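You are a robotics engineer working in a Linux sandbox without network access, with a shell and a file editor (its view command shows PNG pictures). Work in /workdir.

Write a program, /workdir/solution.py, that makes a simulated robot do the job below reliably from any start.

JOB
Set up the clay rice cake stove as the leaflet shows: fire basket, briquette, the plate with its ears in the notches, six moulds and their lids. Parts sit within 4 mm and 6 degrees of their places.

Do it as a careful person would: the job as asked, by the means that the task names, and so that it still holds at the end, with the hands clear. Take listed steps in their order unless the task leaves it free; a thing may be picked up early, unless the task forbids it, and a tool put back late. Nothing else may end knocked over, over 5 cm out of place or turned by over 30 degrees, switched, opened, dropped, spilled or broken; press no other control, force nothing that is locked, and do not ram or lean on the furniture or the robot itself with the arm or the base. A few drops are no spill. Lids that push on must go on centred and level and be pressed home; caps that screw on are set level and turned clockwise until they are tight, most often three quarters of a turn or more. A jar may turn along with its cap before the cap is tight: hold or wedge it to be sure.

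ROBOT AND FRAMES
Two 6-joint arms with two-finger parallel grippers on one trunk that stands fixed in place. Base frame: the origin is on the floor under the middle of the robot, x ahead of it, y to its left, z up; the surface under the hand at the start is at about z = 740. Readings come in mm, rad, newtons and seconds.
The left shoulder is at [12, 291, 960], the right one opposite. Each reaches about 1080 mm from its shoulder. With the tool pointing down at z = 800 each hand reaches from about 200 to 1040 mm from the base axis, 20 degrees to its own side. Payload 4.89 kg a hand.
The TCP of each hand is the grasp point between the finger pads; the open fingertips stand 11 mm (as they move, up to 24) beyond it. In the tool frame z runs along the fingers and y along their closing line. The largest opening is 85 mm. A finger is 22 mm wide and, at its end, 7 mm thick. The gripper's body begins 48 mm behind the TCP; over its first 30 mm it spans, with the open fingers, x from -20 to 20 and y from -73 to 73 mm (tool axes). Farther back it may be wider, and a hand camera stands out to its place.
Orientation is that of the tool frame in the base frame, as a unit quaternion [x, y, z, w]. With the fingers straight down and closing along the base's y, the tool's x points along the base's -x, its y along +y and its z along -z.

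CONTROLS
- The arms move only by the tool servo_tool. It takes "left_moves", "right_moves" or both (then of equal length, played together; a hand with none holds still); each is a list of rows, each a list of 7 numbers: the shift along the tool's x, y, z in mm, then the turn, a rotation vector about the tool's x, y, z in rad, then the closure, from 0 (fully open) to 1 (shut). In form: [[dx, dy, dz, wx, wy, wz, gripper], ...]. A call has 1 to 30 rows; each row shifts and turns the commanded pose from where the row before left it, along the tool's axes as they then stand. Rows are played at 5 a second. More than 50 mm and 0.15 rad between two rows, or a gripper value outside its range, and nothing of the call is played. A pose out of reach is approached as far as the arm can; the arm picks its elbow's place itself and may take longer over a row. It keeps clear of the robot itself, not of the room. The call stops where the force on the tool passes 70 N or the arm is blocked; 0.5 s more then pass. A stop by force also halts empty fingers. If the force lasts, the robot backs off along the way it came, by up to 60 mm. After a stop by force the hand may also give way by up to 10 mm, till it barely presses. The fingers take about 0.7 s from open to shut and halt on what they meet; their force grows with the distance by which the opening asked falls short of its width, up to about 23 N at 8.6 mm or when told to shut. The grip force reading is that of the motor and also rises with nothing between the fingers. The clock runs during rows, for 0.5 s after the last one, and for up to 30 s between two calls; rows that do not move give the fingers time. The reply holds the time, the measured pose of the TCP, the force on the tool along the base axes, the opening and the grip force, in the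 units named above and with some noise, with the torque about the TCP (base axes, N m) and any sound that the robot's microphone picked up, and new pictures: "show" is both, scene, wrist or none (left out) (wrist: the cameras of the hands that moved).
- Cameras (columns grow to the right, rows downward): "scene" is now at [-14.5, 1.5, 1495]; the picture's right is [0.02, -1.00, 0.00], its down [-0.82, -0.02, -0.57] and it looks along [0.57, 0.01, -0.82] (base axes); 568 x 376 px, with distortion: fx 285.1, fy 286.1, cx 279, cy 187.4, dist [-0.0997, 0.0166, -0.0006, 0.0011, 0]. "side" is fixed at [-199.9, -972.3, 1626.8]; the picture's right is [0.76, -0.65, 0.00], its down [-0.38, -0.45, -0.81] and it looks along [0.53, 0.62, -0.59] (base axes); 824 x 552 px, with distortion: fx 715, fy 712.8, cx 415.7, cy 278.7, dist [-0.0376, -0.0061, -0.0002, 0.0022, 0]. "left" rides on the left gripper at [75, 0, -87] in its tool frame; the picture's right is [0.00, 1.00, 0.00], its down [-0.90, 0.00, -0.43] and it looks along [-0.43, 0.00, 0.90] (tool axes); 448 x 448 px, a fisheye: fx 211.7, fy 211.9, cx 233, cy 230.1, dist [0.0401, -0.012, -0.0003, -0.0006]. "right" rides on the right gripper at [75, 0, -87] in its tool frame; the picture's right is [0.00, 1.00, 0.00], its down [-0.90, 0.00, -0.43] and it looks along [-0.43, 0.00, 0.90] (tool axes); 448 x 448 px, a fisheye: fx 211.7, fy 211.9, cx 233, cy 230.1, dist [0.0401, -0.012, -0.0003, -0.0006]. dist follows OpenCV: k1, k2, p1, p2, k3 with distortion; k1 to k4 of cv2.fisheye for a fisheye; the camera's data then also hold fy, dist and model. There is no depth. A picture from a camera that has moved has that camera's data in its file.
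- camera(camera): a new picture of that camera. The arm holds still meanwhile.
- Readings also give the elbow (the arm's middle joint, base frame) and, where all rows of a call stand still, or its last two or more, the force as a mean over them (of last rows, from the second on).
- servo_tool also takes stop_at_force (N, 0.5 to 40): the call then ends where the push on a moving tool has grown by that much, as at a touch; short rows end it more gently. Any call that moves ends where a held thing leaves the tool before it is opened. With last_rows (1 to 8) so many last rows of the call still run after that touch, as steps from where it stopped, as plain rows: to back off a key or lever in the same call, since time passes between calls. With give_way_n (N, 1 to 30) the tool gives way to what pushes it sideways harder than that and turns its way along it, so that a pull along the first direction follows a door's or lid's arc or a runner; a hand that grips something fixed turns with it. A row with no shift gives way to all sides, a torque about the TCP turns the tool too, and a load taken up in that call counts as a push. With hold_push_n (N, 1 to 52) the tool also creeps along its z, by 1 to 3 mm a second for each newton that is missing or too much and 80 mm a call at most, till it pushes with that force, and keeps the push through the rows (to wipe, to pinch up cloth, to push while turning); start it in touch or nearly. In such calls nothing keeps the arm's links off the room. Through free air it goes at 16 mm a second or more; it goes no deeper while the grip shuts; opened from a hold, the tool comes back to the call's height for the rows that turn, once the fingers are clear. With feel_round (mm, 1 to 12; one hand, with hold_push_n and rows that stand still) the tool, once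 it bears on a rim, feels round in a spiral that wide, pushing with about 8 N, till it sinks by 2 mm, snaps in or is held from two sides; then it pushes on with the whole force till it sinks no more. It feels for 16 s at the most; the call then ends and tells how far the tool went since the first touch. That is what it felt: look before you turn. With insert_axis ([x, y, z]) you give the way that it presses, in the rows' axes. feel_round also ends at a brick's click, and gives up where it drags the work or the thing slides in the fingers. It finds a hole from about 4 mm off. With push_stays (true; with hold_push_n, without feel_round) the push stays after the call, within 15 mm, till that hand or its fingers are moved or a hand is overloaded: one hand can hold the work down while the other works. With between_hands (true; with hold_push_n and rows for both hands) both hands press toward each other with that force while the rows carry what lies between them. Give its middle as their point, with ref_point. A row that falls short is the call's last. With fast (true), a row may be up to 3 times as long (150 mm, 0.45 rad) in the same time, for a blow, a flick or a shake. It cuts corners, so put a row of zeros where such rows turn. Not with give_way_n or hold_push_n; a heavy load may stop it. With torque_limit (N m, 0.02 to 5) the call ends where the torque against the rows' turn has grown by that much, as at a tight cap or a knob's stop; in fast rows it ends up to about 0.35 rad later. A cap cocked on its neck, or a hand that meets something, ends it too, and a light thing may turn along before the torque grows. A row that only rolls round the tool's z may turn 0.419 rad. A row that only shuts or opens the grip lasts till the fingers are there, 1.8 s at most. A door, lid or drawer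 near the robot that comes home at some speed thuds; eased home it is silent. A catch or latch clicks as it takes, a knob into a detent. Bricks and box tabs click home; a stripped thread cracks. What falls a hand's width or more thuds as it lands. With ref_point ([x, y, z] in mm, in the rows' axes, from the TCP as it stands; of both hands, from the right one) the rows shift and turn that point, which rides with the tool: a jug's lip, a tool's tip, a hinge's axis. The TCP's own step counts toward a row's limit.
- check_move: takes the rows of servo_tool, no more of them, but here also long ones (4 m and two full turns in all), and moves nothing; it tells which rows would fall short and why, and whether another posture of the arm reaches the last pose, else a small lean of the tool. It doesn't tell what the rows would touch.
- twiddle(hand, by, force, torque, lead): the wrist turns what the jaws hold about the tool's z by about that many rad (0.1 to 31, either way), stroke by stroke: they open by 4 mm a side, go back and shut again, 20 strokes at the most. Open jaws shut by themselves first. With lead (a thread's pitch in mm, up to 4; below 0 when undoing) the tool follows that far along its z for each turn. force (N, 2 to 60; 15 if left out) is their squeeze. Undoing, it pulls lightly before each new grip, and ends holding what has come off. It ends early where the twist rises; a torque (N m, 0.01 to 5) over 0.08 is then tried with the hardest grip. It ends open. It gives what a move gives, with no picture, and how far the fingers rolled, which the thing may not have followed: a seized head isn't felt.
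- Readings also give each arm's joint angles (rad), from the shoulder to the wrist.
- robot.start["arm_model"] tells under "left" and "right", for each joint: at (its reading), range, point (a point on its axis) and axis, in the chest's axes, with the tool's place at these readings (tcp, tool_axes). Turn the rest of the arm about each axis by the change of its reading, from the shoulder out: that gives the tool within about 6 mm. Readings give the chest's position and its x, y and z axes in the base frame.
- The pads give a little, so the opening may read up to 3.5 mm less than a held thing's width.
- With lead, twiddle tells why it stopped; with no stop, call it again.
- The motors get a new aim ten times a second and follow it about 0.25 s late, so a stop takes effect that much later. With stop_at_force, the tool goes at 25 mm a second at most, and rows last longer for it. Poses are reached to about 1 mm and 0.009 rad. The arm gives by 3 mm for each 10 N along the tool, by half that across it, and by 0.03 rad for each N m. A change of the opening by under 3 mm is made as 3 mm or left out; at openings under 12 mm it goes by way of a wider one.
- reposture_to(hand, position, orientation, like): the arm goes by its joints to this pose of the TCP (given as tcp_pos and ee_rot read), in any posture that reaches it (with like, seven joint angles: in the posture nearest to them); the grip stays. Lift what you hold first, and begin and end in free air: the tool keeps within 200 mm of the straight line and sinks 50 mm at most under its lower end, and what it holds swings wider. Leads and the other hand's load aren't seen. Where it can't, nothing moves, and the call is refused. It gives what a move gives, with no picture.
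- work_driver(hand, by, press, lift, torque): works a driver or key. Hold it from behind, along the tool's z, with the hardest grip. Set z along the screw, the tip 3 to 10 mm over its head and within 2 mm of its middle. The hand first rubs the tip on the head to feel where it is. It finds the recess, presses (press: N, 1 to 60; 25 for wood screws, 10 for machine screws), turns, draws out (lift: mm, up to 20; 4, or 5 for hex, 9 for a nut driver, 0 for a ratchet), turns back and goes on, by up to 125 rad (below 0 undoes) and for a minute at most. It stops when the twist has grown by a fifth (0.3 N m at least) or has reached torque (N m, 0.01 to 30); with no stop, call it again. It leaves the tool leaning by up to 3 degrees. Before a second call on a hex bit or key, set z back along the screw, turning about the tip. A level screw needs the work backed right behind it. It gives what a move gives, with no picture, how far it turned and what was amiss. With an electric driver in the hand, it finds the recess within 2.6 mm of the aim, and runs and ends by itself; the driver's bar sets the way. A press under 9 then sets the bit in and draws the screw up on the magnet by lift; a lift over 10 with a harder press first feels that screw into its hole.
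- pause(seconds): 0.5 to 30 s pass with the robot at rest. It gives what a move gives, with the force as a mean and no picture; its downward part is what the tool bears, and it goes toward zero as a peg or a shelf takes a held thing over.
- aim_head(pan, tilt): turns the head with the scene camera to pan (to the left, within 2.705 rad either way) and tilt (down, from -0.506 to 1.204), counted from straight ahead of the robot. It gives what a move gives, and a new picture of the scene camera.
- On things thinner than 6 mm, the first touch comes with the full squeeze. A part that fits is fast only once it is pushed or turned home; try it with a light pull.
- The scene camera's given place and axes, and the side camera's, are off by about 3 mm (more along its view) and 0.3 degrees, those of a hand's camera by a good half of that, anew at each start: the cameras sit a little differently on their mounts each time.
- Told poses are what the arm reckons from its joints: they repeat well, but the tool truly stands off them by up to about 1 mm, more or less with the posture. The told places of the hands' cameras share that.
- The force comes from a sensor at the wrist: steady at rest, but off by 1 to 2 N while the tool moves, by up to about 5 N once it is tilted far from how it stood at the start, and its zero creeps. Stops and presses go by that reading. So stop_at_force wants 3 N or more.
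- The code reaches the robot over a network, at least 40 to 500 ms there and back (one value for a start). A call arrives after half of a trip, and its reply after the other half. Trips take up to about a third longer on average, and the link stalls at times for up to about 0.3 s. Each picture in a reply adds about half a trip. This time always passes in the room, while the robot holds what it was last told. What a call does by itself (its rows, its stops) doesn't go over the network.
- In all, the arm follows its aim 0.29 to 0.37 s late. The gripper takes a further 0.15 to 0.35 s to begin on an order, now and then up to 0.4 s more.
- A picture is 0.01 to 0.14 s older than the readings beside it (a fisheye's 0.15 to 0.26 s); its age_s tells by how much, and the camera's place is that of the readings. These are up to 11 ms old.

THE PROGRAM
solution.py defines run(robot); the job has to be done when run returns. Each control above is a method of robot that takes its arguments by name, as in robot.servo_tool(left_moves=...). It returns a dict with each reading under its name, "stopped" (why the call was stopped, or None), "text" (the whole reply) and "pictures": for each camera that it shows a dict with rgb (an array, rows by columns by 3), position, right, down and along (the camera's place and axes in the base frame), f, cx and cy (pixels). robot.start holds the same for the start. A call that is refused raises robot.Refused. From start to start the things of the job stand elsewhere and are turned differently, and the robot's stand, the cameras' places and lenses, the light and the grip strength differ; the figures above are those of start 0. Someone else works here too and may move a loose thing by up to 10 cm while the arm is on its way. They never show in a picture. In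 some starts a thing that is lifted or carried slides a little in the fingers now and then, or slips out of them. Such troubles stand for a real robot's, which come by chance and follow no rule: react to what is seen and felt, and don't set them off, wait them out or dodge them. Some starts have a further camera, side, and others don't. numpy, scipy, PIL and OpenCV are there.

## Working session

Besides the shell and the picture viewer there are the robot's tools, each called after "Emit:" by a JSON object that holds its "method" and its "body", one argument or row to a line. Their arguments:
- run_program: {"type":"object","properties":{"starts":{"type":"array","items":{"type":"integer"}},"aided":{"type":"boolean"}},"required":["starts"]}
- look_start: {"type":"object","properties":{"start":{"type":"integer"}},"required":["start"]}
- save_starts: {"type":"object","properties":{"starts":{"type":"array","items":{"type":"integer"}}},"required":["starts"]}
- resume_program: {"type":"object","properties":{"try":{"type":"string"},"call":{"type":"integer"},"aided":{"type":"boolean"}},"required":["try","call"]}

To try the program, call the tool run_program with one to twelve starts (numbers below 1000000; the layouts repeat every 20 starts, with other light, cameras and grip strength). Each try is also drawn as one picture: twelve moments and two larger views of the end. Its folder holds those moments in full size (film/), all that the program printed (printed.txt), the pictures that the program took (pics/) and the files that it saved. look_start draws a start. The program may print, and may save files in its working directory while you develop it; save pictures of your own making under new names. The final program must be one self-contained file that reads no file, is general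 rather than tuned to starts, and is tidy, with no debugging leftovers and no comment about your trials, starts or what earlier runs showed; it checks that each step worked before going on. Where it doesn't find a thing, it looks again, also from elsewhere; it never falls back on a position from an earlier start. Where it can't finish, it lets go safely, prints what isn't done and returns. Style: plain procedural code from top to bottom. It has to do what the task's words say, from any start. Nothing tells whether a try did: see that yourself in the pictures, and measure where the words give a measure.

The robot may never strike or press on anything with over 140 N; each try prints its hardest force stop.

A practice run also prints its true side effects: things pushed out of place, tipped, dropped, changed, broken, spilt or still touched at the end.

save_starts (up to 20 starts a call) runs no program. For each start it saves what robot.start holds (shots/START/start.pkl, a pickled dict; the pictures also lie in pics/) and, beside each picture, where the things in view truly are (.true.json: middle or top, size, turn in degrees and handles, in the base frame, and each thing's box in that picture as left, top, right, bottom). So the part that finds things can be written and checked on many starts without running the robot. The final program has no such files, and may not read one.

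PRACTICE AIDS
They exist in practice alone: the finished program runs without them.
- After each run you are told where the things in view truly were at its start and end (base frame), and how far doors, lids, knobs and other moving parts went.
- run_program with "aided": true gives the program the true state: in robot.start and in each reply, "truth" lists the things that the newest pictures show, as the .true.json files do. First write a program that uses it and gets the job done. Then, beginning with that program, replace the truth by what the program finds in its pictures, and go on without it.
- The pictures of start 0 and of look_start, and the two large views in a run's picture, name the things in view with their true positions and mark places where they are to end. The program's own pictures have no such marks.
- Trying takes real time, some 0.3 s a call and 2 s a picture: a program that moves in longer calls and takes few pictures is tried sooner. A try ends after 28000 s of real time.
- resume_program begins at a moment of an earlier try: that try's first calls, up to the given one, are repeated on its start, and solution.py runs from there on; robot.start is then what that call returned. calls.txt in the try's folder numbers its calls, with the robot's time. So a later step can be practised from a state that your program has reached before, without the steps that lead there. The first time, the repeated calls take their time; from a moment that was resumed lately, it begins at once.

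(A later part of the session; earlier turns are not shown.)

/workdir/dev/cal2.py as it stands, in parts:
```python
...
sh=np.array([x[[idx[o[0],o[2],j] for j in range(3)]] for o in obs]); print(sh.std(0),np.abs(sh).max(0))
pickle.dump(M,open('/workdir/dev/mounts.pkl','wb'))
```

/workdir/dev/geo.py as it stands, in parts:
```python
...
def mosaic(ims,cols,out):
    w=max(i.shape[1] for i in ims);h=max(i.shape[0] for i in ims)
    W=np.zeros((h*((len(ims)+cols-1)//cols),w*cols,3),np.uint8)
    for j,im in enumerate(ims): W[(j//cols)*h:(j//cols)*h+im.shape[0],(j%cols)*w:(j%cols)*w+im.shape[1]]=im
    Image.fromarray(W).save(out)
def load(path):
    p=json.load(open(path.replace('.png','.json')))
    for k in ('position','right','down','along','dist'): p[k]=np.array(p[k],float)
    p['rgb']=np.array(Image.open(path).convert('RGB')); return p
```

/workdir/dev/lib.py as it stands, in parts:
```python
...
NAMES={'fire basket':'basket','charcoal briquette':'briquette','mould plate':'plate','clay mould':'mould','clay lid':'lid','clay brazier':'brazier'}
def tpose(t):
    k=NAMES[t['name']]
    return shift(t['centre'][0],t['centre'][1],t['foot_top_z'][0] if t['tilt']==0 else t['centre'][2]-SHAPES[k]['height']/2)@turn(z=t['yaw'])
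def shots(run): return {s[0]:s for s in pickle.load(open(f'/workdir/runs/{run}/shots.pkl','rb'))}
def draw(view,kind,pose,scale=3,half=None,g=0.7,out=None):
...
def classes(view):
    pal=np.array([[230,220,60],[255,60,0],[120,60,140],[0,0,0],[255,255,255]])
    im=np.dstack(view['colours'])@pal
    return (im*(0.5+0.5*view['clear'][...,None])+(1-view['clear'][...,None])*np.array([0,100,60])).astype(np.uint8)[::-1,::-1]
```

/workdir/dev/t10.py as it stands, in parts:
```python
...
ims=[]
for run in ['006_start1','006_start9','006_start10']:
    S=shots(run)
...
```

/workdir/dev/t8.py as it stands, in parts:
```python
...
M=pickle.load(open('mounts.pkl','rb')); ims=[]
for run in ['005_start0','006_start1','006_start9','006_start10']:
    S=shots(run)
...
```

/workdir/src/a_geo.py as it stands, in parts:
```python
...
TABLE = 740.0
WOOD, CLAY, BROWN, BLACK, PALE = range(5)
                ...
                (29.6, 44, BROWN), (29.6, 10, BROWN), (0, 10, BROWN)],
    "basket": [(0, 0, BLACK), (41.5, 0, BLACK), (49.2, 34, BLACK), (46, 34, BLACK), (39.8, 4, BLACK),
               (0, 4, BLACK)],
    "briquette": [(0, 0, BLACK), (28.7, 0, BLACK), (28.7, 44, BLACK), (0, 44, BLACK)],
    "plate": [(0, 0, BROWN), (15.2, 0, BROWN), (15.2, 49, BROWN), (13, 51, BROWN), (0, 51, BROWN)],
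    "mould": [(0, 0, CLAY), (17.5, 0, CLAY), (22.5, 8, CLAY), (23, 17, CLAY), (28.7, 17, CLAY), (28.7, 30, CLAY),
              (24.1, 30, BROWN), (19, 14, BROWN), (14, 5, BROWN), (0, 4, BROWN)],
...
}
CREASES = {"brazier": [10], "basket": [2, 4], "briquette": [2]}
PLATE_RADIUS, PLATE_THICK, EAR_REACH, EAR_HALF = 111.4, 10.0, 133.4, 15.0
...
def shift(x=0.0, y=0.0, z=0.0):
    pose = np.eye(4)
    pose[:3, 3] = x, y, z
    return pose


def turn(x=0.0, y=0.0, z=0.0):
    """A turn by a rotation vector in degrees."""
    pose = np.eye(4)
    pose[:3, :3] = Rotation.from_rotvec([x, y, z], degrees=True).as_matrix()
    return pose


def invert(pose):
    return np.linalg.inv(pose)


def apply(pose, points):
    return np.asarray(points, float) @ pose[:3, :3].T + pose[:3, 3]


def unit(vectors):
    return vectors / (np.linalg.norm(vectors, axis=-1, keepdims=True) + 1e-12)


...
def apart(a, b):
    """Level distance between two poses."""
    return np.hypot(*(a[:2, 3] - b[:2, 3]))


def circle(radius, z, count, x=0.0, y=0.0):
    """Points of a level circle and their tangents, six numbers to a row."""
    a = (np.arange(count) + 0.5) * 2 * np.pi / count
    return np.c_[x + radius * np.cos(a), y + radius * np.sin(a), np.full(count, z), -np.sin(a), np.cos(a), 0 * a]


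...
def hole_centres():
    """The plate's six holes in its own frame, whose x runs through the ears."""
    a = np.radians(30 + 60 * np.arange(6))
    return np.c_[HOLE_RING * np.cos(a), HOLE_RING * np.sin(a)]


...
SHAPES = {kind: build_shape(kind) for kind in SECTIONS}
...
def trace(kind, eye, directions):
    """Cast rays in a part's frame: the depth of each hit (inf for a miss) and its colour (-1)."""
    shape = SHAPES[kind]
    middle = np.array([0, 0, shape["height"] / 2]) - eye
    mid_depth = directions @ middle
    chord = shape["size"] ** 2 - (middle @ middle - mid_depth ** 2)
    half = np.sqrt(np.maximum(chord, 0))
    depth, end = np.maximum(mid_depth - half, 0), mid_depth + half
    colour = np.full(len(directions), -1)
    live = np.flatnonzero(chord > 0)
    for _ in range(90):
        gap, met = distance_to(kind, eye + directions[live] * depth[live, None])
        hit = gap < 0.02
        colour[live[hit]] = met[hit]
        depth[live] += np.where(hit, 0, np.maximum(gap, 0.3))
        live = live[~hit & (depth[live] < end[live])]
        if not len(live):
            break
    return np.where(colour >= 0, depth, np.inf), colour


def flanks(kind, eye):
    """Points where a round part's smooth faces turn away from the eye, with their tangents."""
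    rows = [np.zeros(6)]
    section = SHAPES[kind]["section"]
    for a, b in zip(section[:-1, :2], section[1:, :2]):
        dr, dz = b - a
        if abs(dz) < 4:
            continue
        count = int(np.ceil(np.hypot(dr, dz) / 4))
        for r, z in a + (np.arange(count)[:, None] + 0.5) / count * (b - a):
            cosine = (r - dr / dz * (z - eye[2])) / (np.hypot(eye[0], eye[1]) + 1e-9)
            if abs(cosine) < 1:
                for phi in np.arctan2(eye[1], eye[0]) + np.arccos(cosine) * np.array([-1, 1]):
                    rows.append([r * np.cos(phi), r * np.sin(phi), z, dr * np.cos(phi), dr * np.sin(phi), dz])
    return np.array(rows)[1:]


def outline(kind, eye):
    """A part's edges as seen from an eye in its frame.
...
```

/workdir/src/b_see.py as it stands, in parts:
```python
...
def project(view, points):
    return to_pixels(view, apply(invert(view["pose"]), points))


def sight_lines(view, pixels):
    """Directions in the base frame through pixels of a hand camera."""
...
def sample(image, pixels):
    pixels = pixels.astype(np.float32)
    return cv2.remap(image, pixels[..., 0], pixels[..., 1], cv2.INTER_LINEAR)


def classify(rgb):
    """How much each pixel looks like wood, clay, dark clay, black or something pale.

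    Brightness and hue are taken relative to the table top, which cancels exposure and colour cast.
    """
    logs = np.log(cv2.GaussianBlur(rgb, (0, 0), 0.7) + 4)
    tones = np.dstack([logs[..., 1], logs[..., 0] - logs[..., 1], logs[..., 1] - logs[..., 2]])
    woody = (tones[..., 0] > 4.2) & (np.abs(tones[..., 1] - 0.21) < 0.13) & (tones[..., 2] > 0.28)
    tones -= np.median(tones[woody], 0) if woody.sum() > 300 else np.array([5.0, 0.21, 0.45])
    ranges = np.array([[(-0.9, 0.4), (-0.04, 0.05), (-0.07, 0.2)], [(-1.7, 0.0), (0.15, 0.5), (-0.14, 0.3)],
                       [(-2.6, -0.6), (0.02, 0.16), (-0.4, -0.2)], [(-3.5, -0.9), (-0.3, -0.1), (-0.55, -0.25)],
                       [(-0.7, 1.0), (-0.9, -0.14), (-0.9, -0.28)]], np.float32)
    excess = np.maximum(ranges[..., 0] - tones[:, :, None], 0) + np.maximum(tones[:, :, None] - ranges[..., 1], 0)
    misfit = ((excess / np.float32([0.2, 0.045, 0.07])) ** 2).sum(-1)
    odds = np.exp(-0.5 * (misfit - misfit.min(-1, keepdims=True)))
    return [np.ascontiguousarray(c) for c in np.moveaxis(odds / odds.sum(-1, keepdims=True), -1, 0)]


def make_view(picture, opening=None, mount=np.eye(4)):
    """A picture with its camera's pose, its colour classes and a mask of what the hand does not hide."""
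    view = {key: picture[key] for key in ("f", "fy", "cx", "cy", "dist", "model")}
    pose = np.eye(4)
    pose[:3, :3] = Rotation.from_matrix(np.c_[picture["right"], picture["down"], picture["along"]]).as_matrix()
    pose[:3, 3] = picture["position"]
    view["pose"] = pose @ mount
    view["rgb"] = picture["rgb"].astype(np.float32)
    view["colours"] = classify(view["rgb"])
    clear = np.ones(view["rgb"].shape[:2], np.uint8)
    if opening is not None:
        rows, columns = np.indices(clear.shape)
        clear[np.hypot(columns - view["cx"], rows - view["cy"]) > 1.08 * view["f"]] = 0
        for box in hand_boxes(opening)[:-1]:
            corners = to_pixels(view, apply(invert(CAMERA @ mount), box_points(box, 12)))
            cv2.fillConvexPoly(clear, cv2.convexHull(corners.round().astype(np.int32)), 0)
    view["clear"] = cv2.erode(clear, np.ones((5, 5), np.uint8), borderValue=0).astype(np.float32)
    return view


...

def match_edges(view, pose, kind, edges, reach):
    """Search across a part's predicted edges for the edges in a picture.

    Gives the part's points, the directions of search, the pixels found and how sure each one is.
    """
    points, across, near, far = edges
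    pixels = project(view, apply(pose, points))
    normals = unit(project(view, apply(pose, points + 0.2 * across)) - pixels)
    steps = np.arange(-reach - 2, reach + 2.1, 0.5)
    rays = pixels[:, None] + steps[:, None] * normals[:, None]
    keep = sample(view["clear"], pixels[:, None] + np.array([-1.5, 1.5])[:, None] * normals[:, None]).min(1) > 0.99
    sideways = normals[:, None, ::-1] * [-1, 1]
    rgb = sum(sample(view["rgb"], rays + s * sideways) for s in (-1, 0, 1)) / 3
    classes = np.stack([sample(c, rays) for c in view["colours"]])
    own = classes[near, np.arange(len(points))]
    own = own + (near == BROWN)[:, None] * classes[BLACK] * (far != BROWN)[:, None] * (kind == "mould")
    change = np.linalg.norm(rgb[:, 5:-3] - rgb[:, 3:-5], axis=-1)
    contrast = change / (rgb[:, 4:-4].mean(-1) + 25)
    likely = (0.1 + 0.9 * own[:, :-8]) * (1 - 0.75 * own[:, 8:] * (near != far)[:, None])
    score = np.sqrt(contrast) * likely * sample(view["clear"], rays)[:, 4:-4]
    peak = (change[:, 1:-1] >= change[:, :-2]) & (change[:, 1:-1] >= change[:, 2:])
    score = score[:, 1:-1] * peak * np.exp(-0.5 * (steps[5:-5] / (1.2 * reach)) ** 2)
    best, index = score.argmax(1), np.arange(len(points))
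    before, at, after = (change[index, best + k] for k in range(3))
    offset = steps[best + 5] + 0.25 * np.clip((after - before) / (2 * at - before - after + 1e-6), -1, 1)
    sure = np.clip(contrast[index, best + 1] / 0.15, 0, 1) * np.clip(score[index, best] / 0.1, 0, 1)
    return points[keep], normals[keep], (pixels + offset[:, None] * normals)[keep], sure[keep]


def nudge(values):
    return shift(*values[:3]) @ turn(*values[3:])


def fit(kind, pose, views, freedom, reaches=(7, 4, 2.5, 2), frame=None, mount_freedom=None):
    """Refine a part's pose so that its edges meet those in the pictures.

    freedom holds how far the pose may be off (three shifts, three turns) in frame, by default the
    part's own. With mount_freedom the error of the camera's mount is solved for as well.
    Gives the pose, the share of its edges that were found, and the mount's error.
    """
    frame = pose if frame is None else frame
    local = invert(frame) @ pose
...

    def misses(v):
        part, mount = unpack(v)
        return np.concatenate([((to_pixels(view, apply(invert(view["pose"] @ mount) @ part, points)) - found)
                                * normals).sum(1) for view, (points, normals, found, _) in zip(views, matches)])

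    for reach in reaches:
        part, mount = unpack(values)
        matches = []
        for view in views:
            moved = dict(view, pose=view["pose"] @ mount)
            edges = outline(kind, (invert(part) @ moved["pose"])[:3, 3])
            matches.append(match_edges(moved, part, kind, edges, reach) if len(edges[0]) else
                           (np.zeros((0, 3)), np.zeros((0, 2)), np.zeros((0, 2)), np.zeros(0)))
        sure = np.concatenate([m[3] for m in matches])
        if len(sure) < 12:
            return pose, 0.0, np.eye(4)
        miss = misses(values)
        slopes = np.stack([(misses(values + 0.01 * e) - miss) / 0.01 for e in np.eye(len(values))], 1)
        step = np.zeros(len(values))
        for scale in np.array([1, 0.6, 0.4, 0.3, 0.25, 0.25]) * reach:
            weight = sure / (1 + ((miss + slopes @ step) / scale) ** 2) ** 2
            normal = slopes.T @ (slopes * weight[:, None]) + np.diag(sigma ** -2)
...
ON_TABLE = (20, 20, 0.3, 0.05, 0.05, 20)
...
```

View /workdir/dev/a.png

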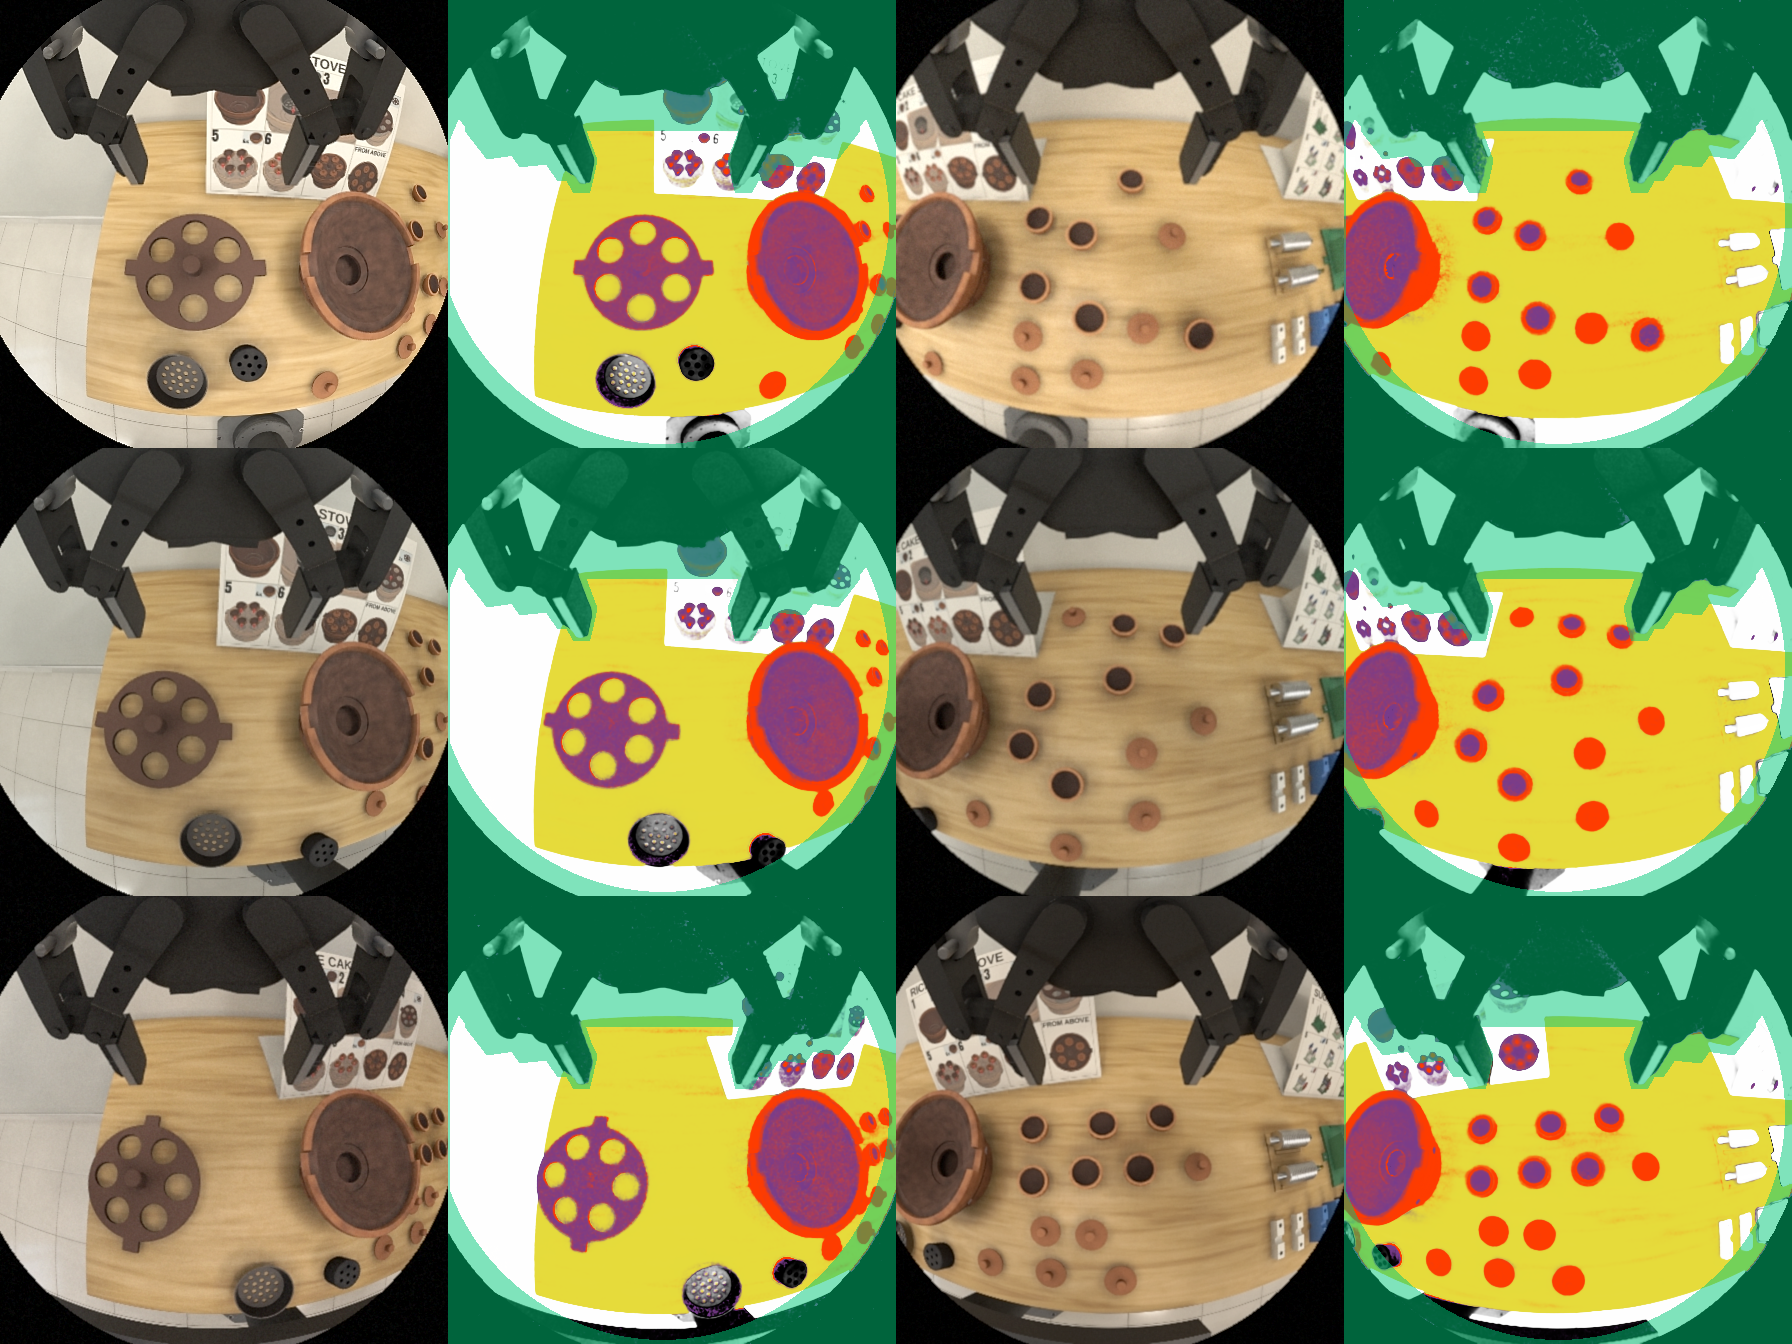

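```bash
cd /workdir && python3 - <<'EOF'
s=open('src/a_geo.py').read()
s=s.replace('''    "basket": [(0, 0, BLACK), (41.5, 0, BLACK), (49.2, 34, BLACK), (46, 34, BLACK), (39.8, 4, BLACK),''','''    "basket": [(0, 0, BLACK), (42, 0, BLACK), (49, 34, BLACK), (46.6, 34, BLACK), (40.9, 4, BLACK),''')
s=s.replace('"basket": [2, 4]','"basket": [3, 4]').replace('(28.7, 0, BLACK), (28.7, 44, BLACK)','(28.4, 0, BLACK), (28.4, 44, BLACK)')
s=s.replace('''def flanks(''','''def render(parts, eye, directions):
    """Cast rays at several parts: the depth and colour of each ray's first hit."""
    depth, colour = np.full(len(directions), np.inf), np.full(len(directions), -1)
    for part in parts:
        back = invert(part["pose"])
        met_depth, met = trace(part["kind"], apply(back, eye), directions @ back[:3, :3].T)
        colour, depth = np.where(met_depth < depth, met, colour), np.minimum(depth, met_depth)
    return depth, colour


def flanks(''')
s=s.replace('''    for _ in range(90):
        gap, met''','''    for _ in range(90):
        if not len(live):
            break
        gap, met''').replace('''        live = live[~hit & (depth[live] < end[live])]
        if not len(live):
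            break
''','''        live = live[~hit & (depth[live] < end[live])]
''')
open('src/a_geo.py','w').write(s)
EOF
cd dev && python3 cal2.py | tail -18 | head -9; cat > t11.py <<'EOF'
from lib import *
np.set_printoptions(precision=2,suppress=True,linewidth=200)
def tones_of(rgb):
    logs = np.log(cv2.GaussianBlur(rgb, (0, 0), 0.7) + 4)
    tones = np.dstack([logs[..., 1], logs[..., 0] - logs[..., 1], logs[..., 1] - logs[..., 2]])
    woody = (tones[..., 0] > 4.2) & (np.abs(tones[..., 1] - 0.21) < 0.13) & (tones[..., 2] > 0.28)
    ref=np.median(tones[woody], 0) if woody.sum() > 300 else np.array([5.0, 0.21, 0.45])
    return tones-ref,ref,woody.sum()
M=pickle.load(open('mounts.pkl','rb')); D={}
for run in ['005_start0','006_start1','006_start9','006_start10']:
    S=shots(run); refs=[]
    for name,(n,pic,T,p,R,o) in S.items():
        if p is None: continue
        hand='right' if ('mould' in name or 'lid' in name or 'right' in name) else 'left'
        v=make_view(pic,o,nudge(M[run,hand])); tn,ref,nw=tones_of(v['rgb']); refs.append([*ref,nw])
        if not any(k in name for k in ('hover','after','survey','brazier','done')): continue
        px=np.argwhere(np.ones((224,224)))[:,::-1]*2.; d=sight_lines(v,px); eye=v['pose'][:3,3]
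        depth=np.full(len(d),np.inf); lab=np.full(len(d),-1)
        for t in T:
            k=NAMES.get(t['name'])
            if not k: continue
            de,c=render([{'kind':k,'pose':tpose(t)}],eye,d); lab=np.where(de<depth,list(SHAPES).index(k)*5+c,lab); depth=np.minimum(de,depth)
        lab=lab.reshape(224,224)
        for l in np.unique(lab):
            if l<0: continue
            m=cv2.erode(((lab==l)&(v['clear'][::2,::2]>0)).astype(np.uint8),np.ones((3,3)))>0
            D.setdefault((list(SHAPES)[l//5],l%5),{}).setdefault(run,[]).append(tn[::2,::2][m])
    refs=np.array(refs); print(run,refs.min(0),refs.max(0))
for k in sorted(D):
    for run in D[k]:
        a=np.vstack(D[k][run]); print(k,run,len(a),*np.percentile(a,[3,50,97],axis=0).T)
pickle.dump({k:{r:np.vstack(a)[::5] for r,a in D[k].items()} for k in D},open('/tmp/tones.pkl','wb'))
EOF
python3 t11.py
```

```text
4 {'brazier': (0.2, 0.85), 'basket': (0.14, 0.77), 'briquette': (0.29, 0.86), 'plate': (0.23, 0.84), 'mould': (0.27, 0.74), 'lid': (0.32, 0.73)}
5 {'brazier': (0.2, 0.85), 'basket': (0.14, 0.75), 'briquette': (0.29, 0.86), 'plate': (0.24, 0.84), 'mould': (0.28, 0.74), 'lid': (0.32, 0.73)}
brazier (0.0,0.0) (92.0?,0.0) (96.0?,30.0) (125.6,116.0) (124.2,118.0) (114.0?,118.0) (113.6,103.0) (102.0?,103.0) (46.0?,47.0) (45.0?,44.0) (29.7,44.0) (29.6?,10.0) (0.0,10.0)
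basket (-0.0,0.0) (41.8,0.0) (47.7,34.0) (47.7,34.0) (40.9,4.2) (-0.0,4.0)
briquette (0.0,-0.0) (28.1,0.0) (28.5,44.0) (-0.0,44.0)
plate (0.0,0.0) (15.2?,0.0) (15.2,49.0) (13.0?,51.0) (0.0,51.0)
mould (0.0,-0.0) (17.5,-0.0) (22.6,8.0) (23.0?,17.0) (28.5,17.6) (28.5,30.0) (24.1,30.0) (18.2?,14.0) (14.0?,5.0) (0.0,4.0)
lid (0.0,0.0) (21.0?,0.0) (21.5?,6.0) (28.3,5.5) (28.0,8.8) (7.0?,17.0) (10.5?,22.0) (7.1,35.0) (-0.0,35.0)
{'PLATE_RADIUS': np.float64(111.53), 'PLATE_THICK': np.float64(10.0), 'EAR_REACH': np.float64(133.41), 'EAR_HALF': np.float64(14.95), 'HOLE_RADIUS': np.float64(25.3), 'HOLE_RING': np.float64(72.25), 'NOTCH_HALF': np.float64(17.65)}
005_start0 [    4.77     0.16     0.32 15212.  ] [     5.2       0.18      0.35 114175.  ]
006_start1 [    4.93     0.21     0.41 16407.  ] [     5.28      0.24      0.48 124820.  ]
006_start9 [    4.65     0.21     0.41 17739.  ] [     5.08      0.23      0.46 118814.  ]
006_start10 [    4.73     0.24     0.43 19940.  ] [     5.07      0.26      0.48 119351.  ]
('basket', np.int64(3)) 005_start0 3797 [-2.68 -1.27 -0.68] [-0.21 -0.13  0.  ] [-0.45 -0.36 -0.17]
('basket', np.int64(3)) 006_start1 4221 [-2.64 -1.13 -0.51] [-0.16 -0.12 -0.01] [-0.38 -0.34 -0.16]
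('basket', np.int64(3)) 006_start9 4273 [-2.66 -1.16 -0.64] [-0.18 -0.13 -0.03] [-0.4  -0.35 -0.19]
('basket', np.int64(3)) 006_start10 4427 [-2.73 -1.13 -0.57] [-0.17 -0.12  0.06] [-0.43 -0.35  0.04]
('brazier', np.int64(1)) 005_start0 22883 [-1.57 -0.68 -0.32] [0.17 0.24 0.36] [-0.12 -0.05  0.14]
('brazier', np.int64(1)) 006_start1 30989 [-1.51 -0.7  -0.29] [0.17 0.24 0.38] [-0.11 -0.04  0.19]
('brazier', np.int64(1)) 006_start9 27267 [-1.41 -0.61 -0.28] [0.18 0.23 0.32] [-0.11 -0.05  0.09]
('brazier', np.int64(1)) 006_start10 28299 [-1.45 -0.63 -0.28] [0.19 0.24 0.38] [-0.13 -0.06  0.2 ]
('brazier', np.int64(2)) 005_start0 19011 [-2.35 -1.31 -0.86] [0.04 0.11 0.18] [-0.32 -0.26 -0.2 ]
('brazier', np.int64(2)) 006_start1 59273 [-2.06 -1.15 -0.82] [0.06 0.12 0.17] [-0.29 -0.25 -0.19]
('brazier', np.int64(2)) 006_start9 56444 [-2.1  -1.11 -0.8 ] [0.05 0.11 0.17] [-0.29 -0.25 -0.19]
('brazier', np.int64(2)) 006_start10 56864 [-2.09 -1.13 -0.83] [0.05 0.12 0.18] [-0.31 -0.26 -0.19]
('briquette', np.int64(3)) 005_start0 2644 [-3.18 -1.53 -1.09] [-0.26 -0.19 -0.04] [-0.51 -0.41 -0.29]
('briquette', np.int64(3)) 006_start1 3206 [-3.16 -1.55 -1.08] [-0.2  -0.17  0.02] [-0.43 -0.38 -0.18]
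('briquette', np.int64(3)) 006_start9 1847 [-2.75 -1.47 -1.04] [-0.23 -0.19 -0.01] [-0.46 -0.4  -0.18]
('briquette', np.int64(3)) 006_start10 3158 [-2.89 -1.45 -1.01] [-0.23 -0.18  0.01] [-0.47 -0.4  -0.21]
('lid', np.int64(1)) 005_start0 33034 [-1.1  -0.58 -0.35] [0.23 0.24 0.3 ] [-0.06 -0.04  0.02]
('lid', np.int64(1)) 006_start1 32030 [-1.06 -0.57 -0.33] [0.21 0.25 0.31] [-0.06 -0.02  0.05]
('lid', np.int64(1)) 006_start9 27007 [-1.01 -0.58 -0.36] [0.22 0.24 0.28] [-0.06 -0.03  0.02]
('lid', np.int64(1)) 006_start10 32594 [-1.12 -0.6  -0.38] [0.23 0.25 0.31] [-0.07 -0.04  0.05]
('mould', np.int64(1)) 005_start0 3173 [-1.39 -0.49 -0.1 ] [0.16 0.2  0.34] [-0.04 -0.    0.19]
('mould', np.int64(1)) 006_start1 3931 [-1.98 -0.58 -0.1 ] [0.11 0.2  0.35] [-0.22  0.    0.26]
('mould', np.int64(1)) 006_start9 3587 [-1.28 -0.51 -0.12] [0.17 0.2  0.33] [-0.05  0.    0.24]
('mould', np.int64(1)) 006_start10 3854 [-1.34 -0.5  -0.09] [0.16 0.2  0.36] [-0.07  0.    0.27]
('mould', np.int64(2)) 005_start0 20745 [-2.12 -1.53 -1.21] [0.06 0.08 0.14] [-0.31 -0.28 -0.22]
('mould', np.int64(2)) 006_start1 23396 [-2.01 -1.47 -0.41] [0.05 0.1  0.22] [-0.31 -0.25  0.04]
('mould', np.int64(2)) 006_start9 20408 [-2.19 -1.53 -1.19] [0.06 0.1  0.21] [-0.31 -0.26 -0.11]
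('mould', np.int64(2)) 006_start10 24543 [-2.09 -1.52 -1.17] [0.07 0.11 0.2 ] [-0.3  -0.26 -0.16]
('plate', np.int64(2)) 005_start0 64914 [-1.68 -1.08 -0.77] [0.08 0.1  0.14] [-0.29 -0.26 -0.23]
('plate', np.int64(2)) 006_start1 73330 [-1.65 -0.99 -0.71] [0.08 0.11 0.16] [-0.29 -0.25 -0.19]
('plate', np.int64(2)) 006_start9 62021 [-1.58 -1.05 -0.75] [0.08 0.11 0.15] [-0.29 -0.26 -0.21]
('plate', np.int64(2)) 006_start10 62499 [-1.61 -1.06 -0.77] [0.09 0.11 0.15] [-0.29 -0.26 -0.22]
```

```bash
cd /workdir && python3 - <<'EOF'
s=open('src/a_geo.py').read()
s=s.replace('(49, 34, BLACK), (46.6, 34, BLACK)','(48.5, 34, BLACK), (47.2, 34, BLACK)')
s=s.replace('(28.7, 17, CLAY), (28.7, 30, CLAY)','(28.6, 17, CLAY), (28.6, 30, CLAY)')
open('src/a_geo.py','w').write(s)
s=open('src/b_see.py').read()
a=s.index('    ranges = np.array('); b=s.index('    excess =')
s=s[:a]+'''    ranges = np.array([[(-0.9, 0.4), (-0.04, 0.05), (-0.07, 0.2)], [(-1.6, -0.1), (0.18, 0.5), (-0.11, 0.3)],
                       [(-2.6, -0.7), (0.04, 0.16), (-0.35, -0.2)], [(-3.5, -0.6), (-0.3, -0.1), (-0.55, -0.25)],
                       [(-0.35, 1.0), (-0.9, -0.14), (-0.9, -0.28)]], np.float32)
'''+s[b:]
s=s.replace('1.08 * view["f"]','1.12 * view["f"]')
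s=s.replace('''def match_edges(view, pose, kind, edges, reach):
    """Search across a part's predicted edges for the edges in a picture.

    Gives the part's points, the directions of search, the pixels found and how sure each one is.
    """
    points, across, near, far = edges
''','''def match_edges(view, kind, pose, others, reach):
    """Search across a part's predicted edges for the edges in a picture.

    Gives the part's points, the directions of search, the pixels found and how sure each one is.
    """
    eye = view["pose"][:3, 3]
    points, across, near, far = outline(kind, apply(invert(pose), eye))
    sight = apply(pose, points + 0.5 * across) - eye
    depth, behind = render(others, eye, unit(sight))
    shown = depth > np.linalg.norm(sight, axis=1) - 3
    if not shown.any():
        return np.zeros((0, 3)), np.zeros((0, 2)), np.zeros((0, 2)), np.zeros(0)
    points, across, near, far = points[shown], across[shown], near[shown], np.where(far < 0, behind, far)[shown]
''')
s=s.replace('''    own = own + (near == BROWN)[:, None] * classes[BLACK] * (far != BROWN)[:, None] * (kind == "mould")
''','')
s=s.replace('def fit(kind, pose, views, freedom, reaches','def fit(kind, pose, views, freedom, others=(), reaches')
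a=s.index('        matches = []\n'); b=s.index('        sure = np.concatenate')
s=s[:a]+'''        matches = [match_edges(dict(view, pose=view["pose"] @ mount), kind, part, others, reach) for view in views]
'''+s[b:]
s=s.rstrip()+'''


def colour_match(view, kind, pose, others=()):
    """How well the colours inside a part's outline agree with it, and how much of it is in sight."""
    eye, shape = view["pose"][:3, 3], SHAPES[kind]
    sight = unit(apply(pose, [0, 0, shape["height"] / 2]) - eye)
    across = unit(np.cross(sight, [0.6, 0.8, 0]))
    grid = np.mgrid[-1:1:30j, -1:1:30j].reshape(2, -1).T * shape["size"] * 1.2
    directions = unit(apply(pose, [0, 0, shape["height"] / 2]) + grid @ [across, np.cross(sight, across)] - eye)
    depth, colour = render([{"kind": kind, "pose": pose}], eye, directions)
    directions, depth, colour = directions[colour >= 0], depth[colour >= 0], colour[colour >= 0]
    pixels = project(view, eye + 100 * directions)[None]
    seen = (sample(view["clear"], pixels)[0] > 0.99) & (render(others, eye, directions)[0] > depth)
    if not seen.any():
        return 0.0, 0.0
    found = np.stack([sample(c, pixels)[0] for c in view["colours"]])[colour, np.arange(len(colour))]
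    return float(found[seen].mean()), float(seen.mean())


# ---------------------------------------------------------------- finding parts

# How a standing part looks from above: the height of its face, and rings on it with their colours.
FACES = {
    "brazier": (118, [(0, 95, [BROWN]), (115, 124, [CLAY])]),
    "plate": (10, [(0, 42, [BROWN]), (99, 109, [BROWN]), (118, 130, [WOOD, CLAY, BLACK, PALE])]),
    "basket": (34, [(0, 30, [BLACK]), (36, 46, [BLACK]), (52, 62, [WOOD, CLAY, BROWN])]),
    "briquette": (44, [(0, 26, [BLACK]), (31, 38, [WOOD, CLAY, BROWN])]),
    "mould": (30, [(0, 20, [BROWN]), (24, 29, [CLAY]), (33, 40, [WOOD])]),
    "lid": (8, [(0, 16, [CLAY]), (16, 26, [CLAY]), (32, 39, [WOOD])]),
}


def level_grid(middle, reach, step, z):
    across = np.arange(-reach, reach + 0.1, step)
    return np.stack(np.meshgrid(middle[0] + across, middle[1] + across, [z], indexing="ij"), -1)[:, :, 0]


def likely_spots(view, kind, reach):
    """Places on the table where a picture has the colours of a standing part, the best first."""
    height, rings = FACES[kind]
    step = 5.0 if kind in ("brazier", "plate") else 2.5
    grid = level_grid(view["pose"][:3, 3], reach + 130, step, TABLE + height)
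    pixels = project(view, grid)
    clear = sample(view["clear"], pixels)
    score = np.ones(clear.shape, np.float32)
    for inner, outer, colours in rings:
        radius = np.linalg.norm(level_grid((0, 0), step * np.ceil(outer / step), step, 0), axis=-1)
        ring = ((radius >= inner) & (radius <= outer)).astype(np.float32)
        shown = cv2.filter2D(clear, -1, ring / ring.sum())
        found = cv2.filter2D(sample(sum(view["colours"][c] for c in colours), pixels) * clear, -1, ring / ring.sum())
        score *= found / np.maximum(shown, 0.6)
    peaks = (score == ndimage.maximum_filter(score, int(SHAPES[kind]["radius"] / step) * 2 + 1)) & (score > 0.15)
    peaks &= np.linalg.norm(grid[..., :2] - view["pose"][:2, 3], axis=-1) < reach
    return grid[peaks][np.argsort(-score[peaks])][:10, :2]


def best_yaw(view, kind, pose):
    """The turn of a standing plate or brazier that suits its ears or notches best."""
    yaws = np.radians(np.arange(0, 180, 1.5))[:, None]
    if kind == "plate":
        marks = [(x, y, PLATE_THICK, 1) for x in (-126, -118, 118, 126) for y in (-10, 0, 10)]
        marks += [(x + dx, y + dy, 5, -0.5) for x, y in hole_centres() for dx, dy in circle(14, 0, 6)[:, :2]]
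        image = view["colours"][BROWN]
    else:
        marks = [(x, y, 118, w) for x in (-119, 119) for y, w in ((-24, 1), (-11, -1), (11, -1), (24, 1))]
        image = view["colours"][CLAY] * view["rgb"][..., 0] / 255
    x, y, z, weight = np.transpose(marks)
    points = np.stack([x * np.cos(yaws) - y * np.sin(yaws), x * np.sin(yaws) + y * np.cos(yaws), z + 0 * yaws], -1)
    pixels = project(view, apply(pose, points))
    clear = sample(view["clear"], pixels)
    values = sample(image, pixels)
    return np.degrees(yaws[(((values - values[clear > 0].mean()) * clear) @ weight).argmax(), 0])


def overlap(a, b):
    """Whether two parts would take up the same room on the table."""
    room = min(SHAPES[a["kind"]]["radius"], PLATE_RADIUS) + min(SHAPES[b["kind"]]["radius"], PLATE_RADIUS)
    return apart(a["pose"], b["pose"]) < room - 8


def standing_parts(view, kinds, others=(), reach=450):
    """The parts that a picture shows standing on the table."""
    found = []
    for kind in kinds:
        for spot in likely_spots(view, kind, reach):
            pose = shift(*spot, TABLE)
            if any(overlap({"kind": kind, "pose": pose}, other) for other in others):
                continue
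            if kind in ("plate", "brazier"):
                pose = pose @ turn(z=best_yaw(view, kind, pose))
            pose, support, _ = fit(kind, pose, [view], ON_TABLE, others)
            colours, shown = colour_match(view, kind, pose, others)
            found.append({"kind": kind, "pose": pose, "quality": support * colours, "dbg": (support, colours, shown)})
    return found
'''
open('src/b_see.py','w').write(s)
EOF
cd dev && cat > t12.py <<'EOF'
from lib import *
np.set_printoptions(precision=2,suppress=True,linewidth=200)
M=pickle.load(open('mounts.pkl','rb')); R_=[]; t0=time.time(); nv=0
for run in ['005_start0','006_start1','006_start9','006_start10']:
    S=shots(run)
    for name,(n,pic,T,p,R,o) in S.items():
        if p is None or not any(k in name for k in ('hover','after','survey','brazier','done')): continue
        hand='right' if ('mould' in name or 'lid' in name or 'right' in name) else 'left'
        v=make_view(pic,o,nudge(M[run,hand])); nv+=1
        TP=[{'kind':NAMES[t['name']],'pose':tpose(t),'tilt':t['tilt']} for t in T if t['name'] in NAMES]
        B=[t for t in TP if t['kind']=='brazier']
        F=standing_parts(v,['plate','basket','briquette','mould','lid'],B)
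        tab=[t for t in TP if abs(t['pose'][2,3]-740)<1 and t['kind']!='brazier']
        for f in F:
            c=[t for t in tab if t['kind']==f['kind'] and apart(t['pose'],f['pose'])<20]
            R_.append((run,name,f['kind'],bool(c),apart(c[0]['pose'],f['pose']) if c else -1,*f['dbg'],apart(f['pose'],v['pose']),v['pose'][2,3]-740,f['pose'][:2,3]))
        for t in tab:
            if not any(t['kind']==f['kind'] and apart(t['pose'],f['pose'])<20 for f in F) and apart(t['pose'],v['pose'])<450:
                c,sh=colour_match(v,t['kind'],t['pose'],B)
                if sh>.7: R_.append((run,name,t['kind'],None,0,0,c,sh,apart(t['pose'],v['pose']),v['pose'][2,3]-740,t['pose'][:2,3]))
print((time.time()-t0)/nv)
pickle.dump(R_,open('/tmp/det.pkl','wb'))
for k in ['plate','basket','briquette','mould','lid']:
    for flag in (True,False,None):
        a=np.array([r[4:10] for r in R_ if r[2]==k and r[3] is flag])
        if len(a): print(k,flag,len(a),'err',np.percentile(a[:,0],[50,95,100]),'sup',np.percentile(a[:,1],[0,5,50,95,100]),'col',np.percentile(a[:,2],[0,5,50,95,100]),'q',np.percentile(a[:,1]*a[:,2],[0,5,50,95,100]),'slant',np.percentile(a[:,4]/a[:,5],[0,50,100]))
EOF
python3 t12.py
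```

```text
0.5296472932251406
plate True 19 err [0.7  1.45 1.64] sup [0.91 0.91 0.93 0.94 0.94] col [0.75 0.76 0.82 0.89 0.9 ] q [0.7  0.71 0.76 0.83 0.83] slant [0.22 0.97 1.48]
plate False 9 err [-1. -1. -1.] sup [0.17 0.18 0.25 0.29 0.3 ] col [0.38 0.38 0.44 0.56 0.58] q [0.07 0.07 0.11 0.15 0.15] slant [0.8  1.24 1.98]
basket True 8 err [0.51 2.39 3.17] sup [0.47 0.49 0.67 0.84 0.85] col [0.64 0.69 0.82 0.87 0.87] q [0.3  0.36 0.56 0.7  0.73] slant [0.35 0.61 0.86]
basket False 76 err [-1. -1. -1.] sup [0.   0.13 0.21 0.35 0.5 ] col [0.35 0.45 0.7  0.9  0.96] q [0.   0.07 0.14 0.28 0.43] slant [0.33 0.7  2.13]
briquette True 18 err [ 1.3  11.04 12.51] sup [0.24 0.31 0.9  0.94 0.97] col [0.57 0.59 0.76 0.9  0.93] q [0.17 0.18 0.68 0.83 0.84] slant [0.26 0.63 1.54]
briquette False 195 err [-1. -1. -1.] sup [0.   0.1  0.27 0.49 0.67] col [0.04 0.12 0.44 0.81 0.89] q [0.   0.02 0.12 0.31 0.46] slant [0.06 0.66 2.54]
briquette None 1 err [0. 0. 0.] sup [0. 0. 0. 0. 0.] col [0.74 0.74 0.74 0.74 0.74] q [0. 0. 0. 0. 0.] slant [0.81 0.81 0.81]
mould True 171 err [0.94 5.08 6.65] sup [0.36 0.53 0.74 0.86 0.91] col [0.58 0.63 0.73 0.9  0.92] q [0.27 0.35 0.56 0.73 0.79] slant [0.04 0.72 2.16]
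mould False 26 err [-1. -1. -1.] sup [0.   0.   0.28 0.67 0.68] col [0.   0.   0.54 0.78 0.86] q [0.   0.   0.15 0.52 0.58] slant [0.7  0.83 1.52]
lid True 390 err [ 1.1   6.27 18.47] sup [0.22 0.64 0.84 0.97 0.99] col [0.73 0.85 0.95 0.98 0.99] q [0.18 0.6  0.79 0.92 0.95] slant [0.15 0.81 2.41]
lid False 325 err [-1. -1. -1.] sup [0.   0.   0.   0.63 0.87] col [0.   0.   0.11 0.93 1.  ] q [0.   0.   0.   0.47 0.71] slant [0.32 0.71 2.58]
```

```bash
cd /workdir/dev && cat > t13.py <<'EOF'
from lib import *
np.set_printoptions(precision=2,suppress=True,linewidth=200)
M=pickle.load(open('mounts.pkl','rb')); R_=pickle.load(open('/tmp/det.pkl','rb'))
fp=sorted([r for r in R_ if r[3] is False],key=lambda r:-r[5]*r[6])[:16]
tp=sorted([r for r in R_ if r[3] is True],key=lambda r:-r[4])[:8]+sorted([r for r in R_ if r[3] is True],key=lambda r:r[5]*r[6])[:8]
ims=[]; C={}
for r in fp+tp:
    if r[0] not in C: C[r[0]]=shots(r[0])
    n,pic,T,p,R,o=C[r[0]][r[1]]; name=n
    hand='right' if ('mould' in name or 'lid' in name or 'right' in name) else 'left'
    v=make_view(pic,o,nudge(M[r[0],hand]))
    im=draw(v,r[2],shift(*r[10],740),out=230,half=40 if r[2]!='basket' else 60).copy()
    cv2.putText(im,f'{r[0][4:]} {r[1]}',(2,12),0,.45,(255,255,255),1); cv2.putText(im,f'{r[2]} e{r[4]:.0f} s{r[5]:.2f} c{r[6]:.2f} v{r[7]:.2f}',(2,225),0,.4,(0,255,255),1)
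    ims.append(im)
mosaic(ims,8,'a.png')
EOF
python3 t13.py
```

```text
(no output)
```

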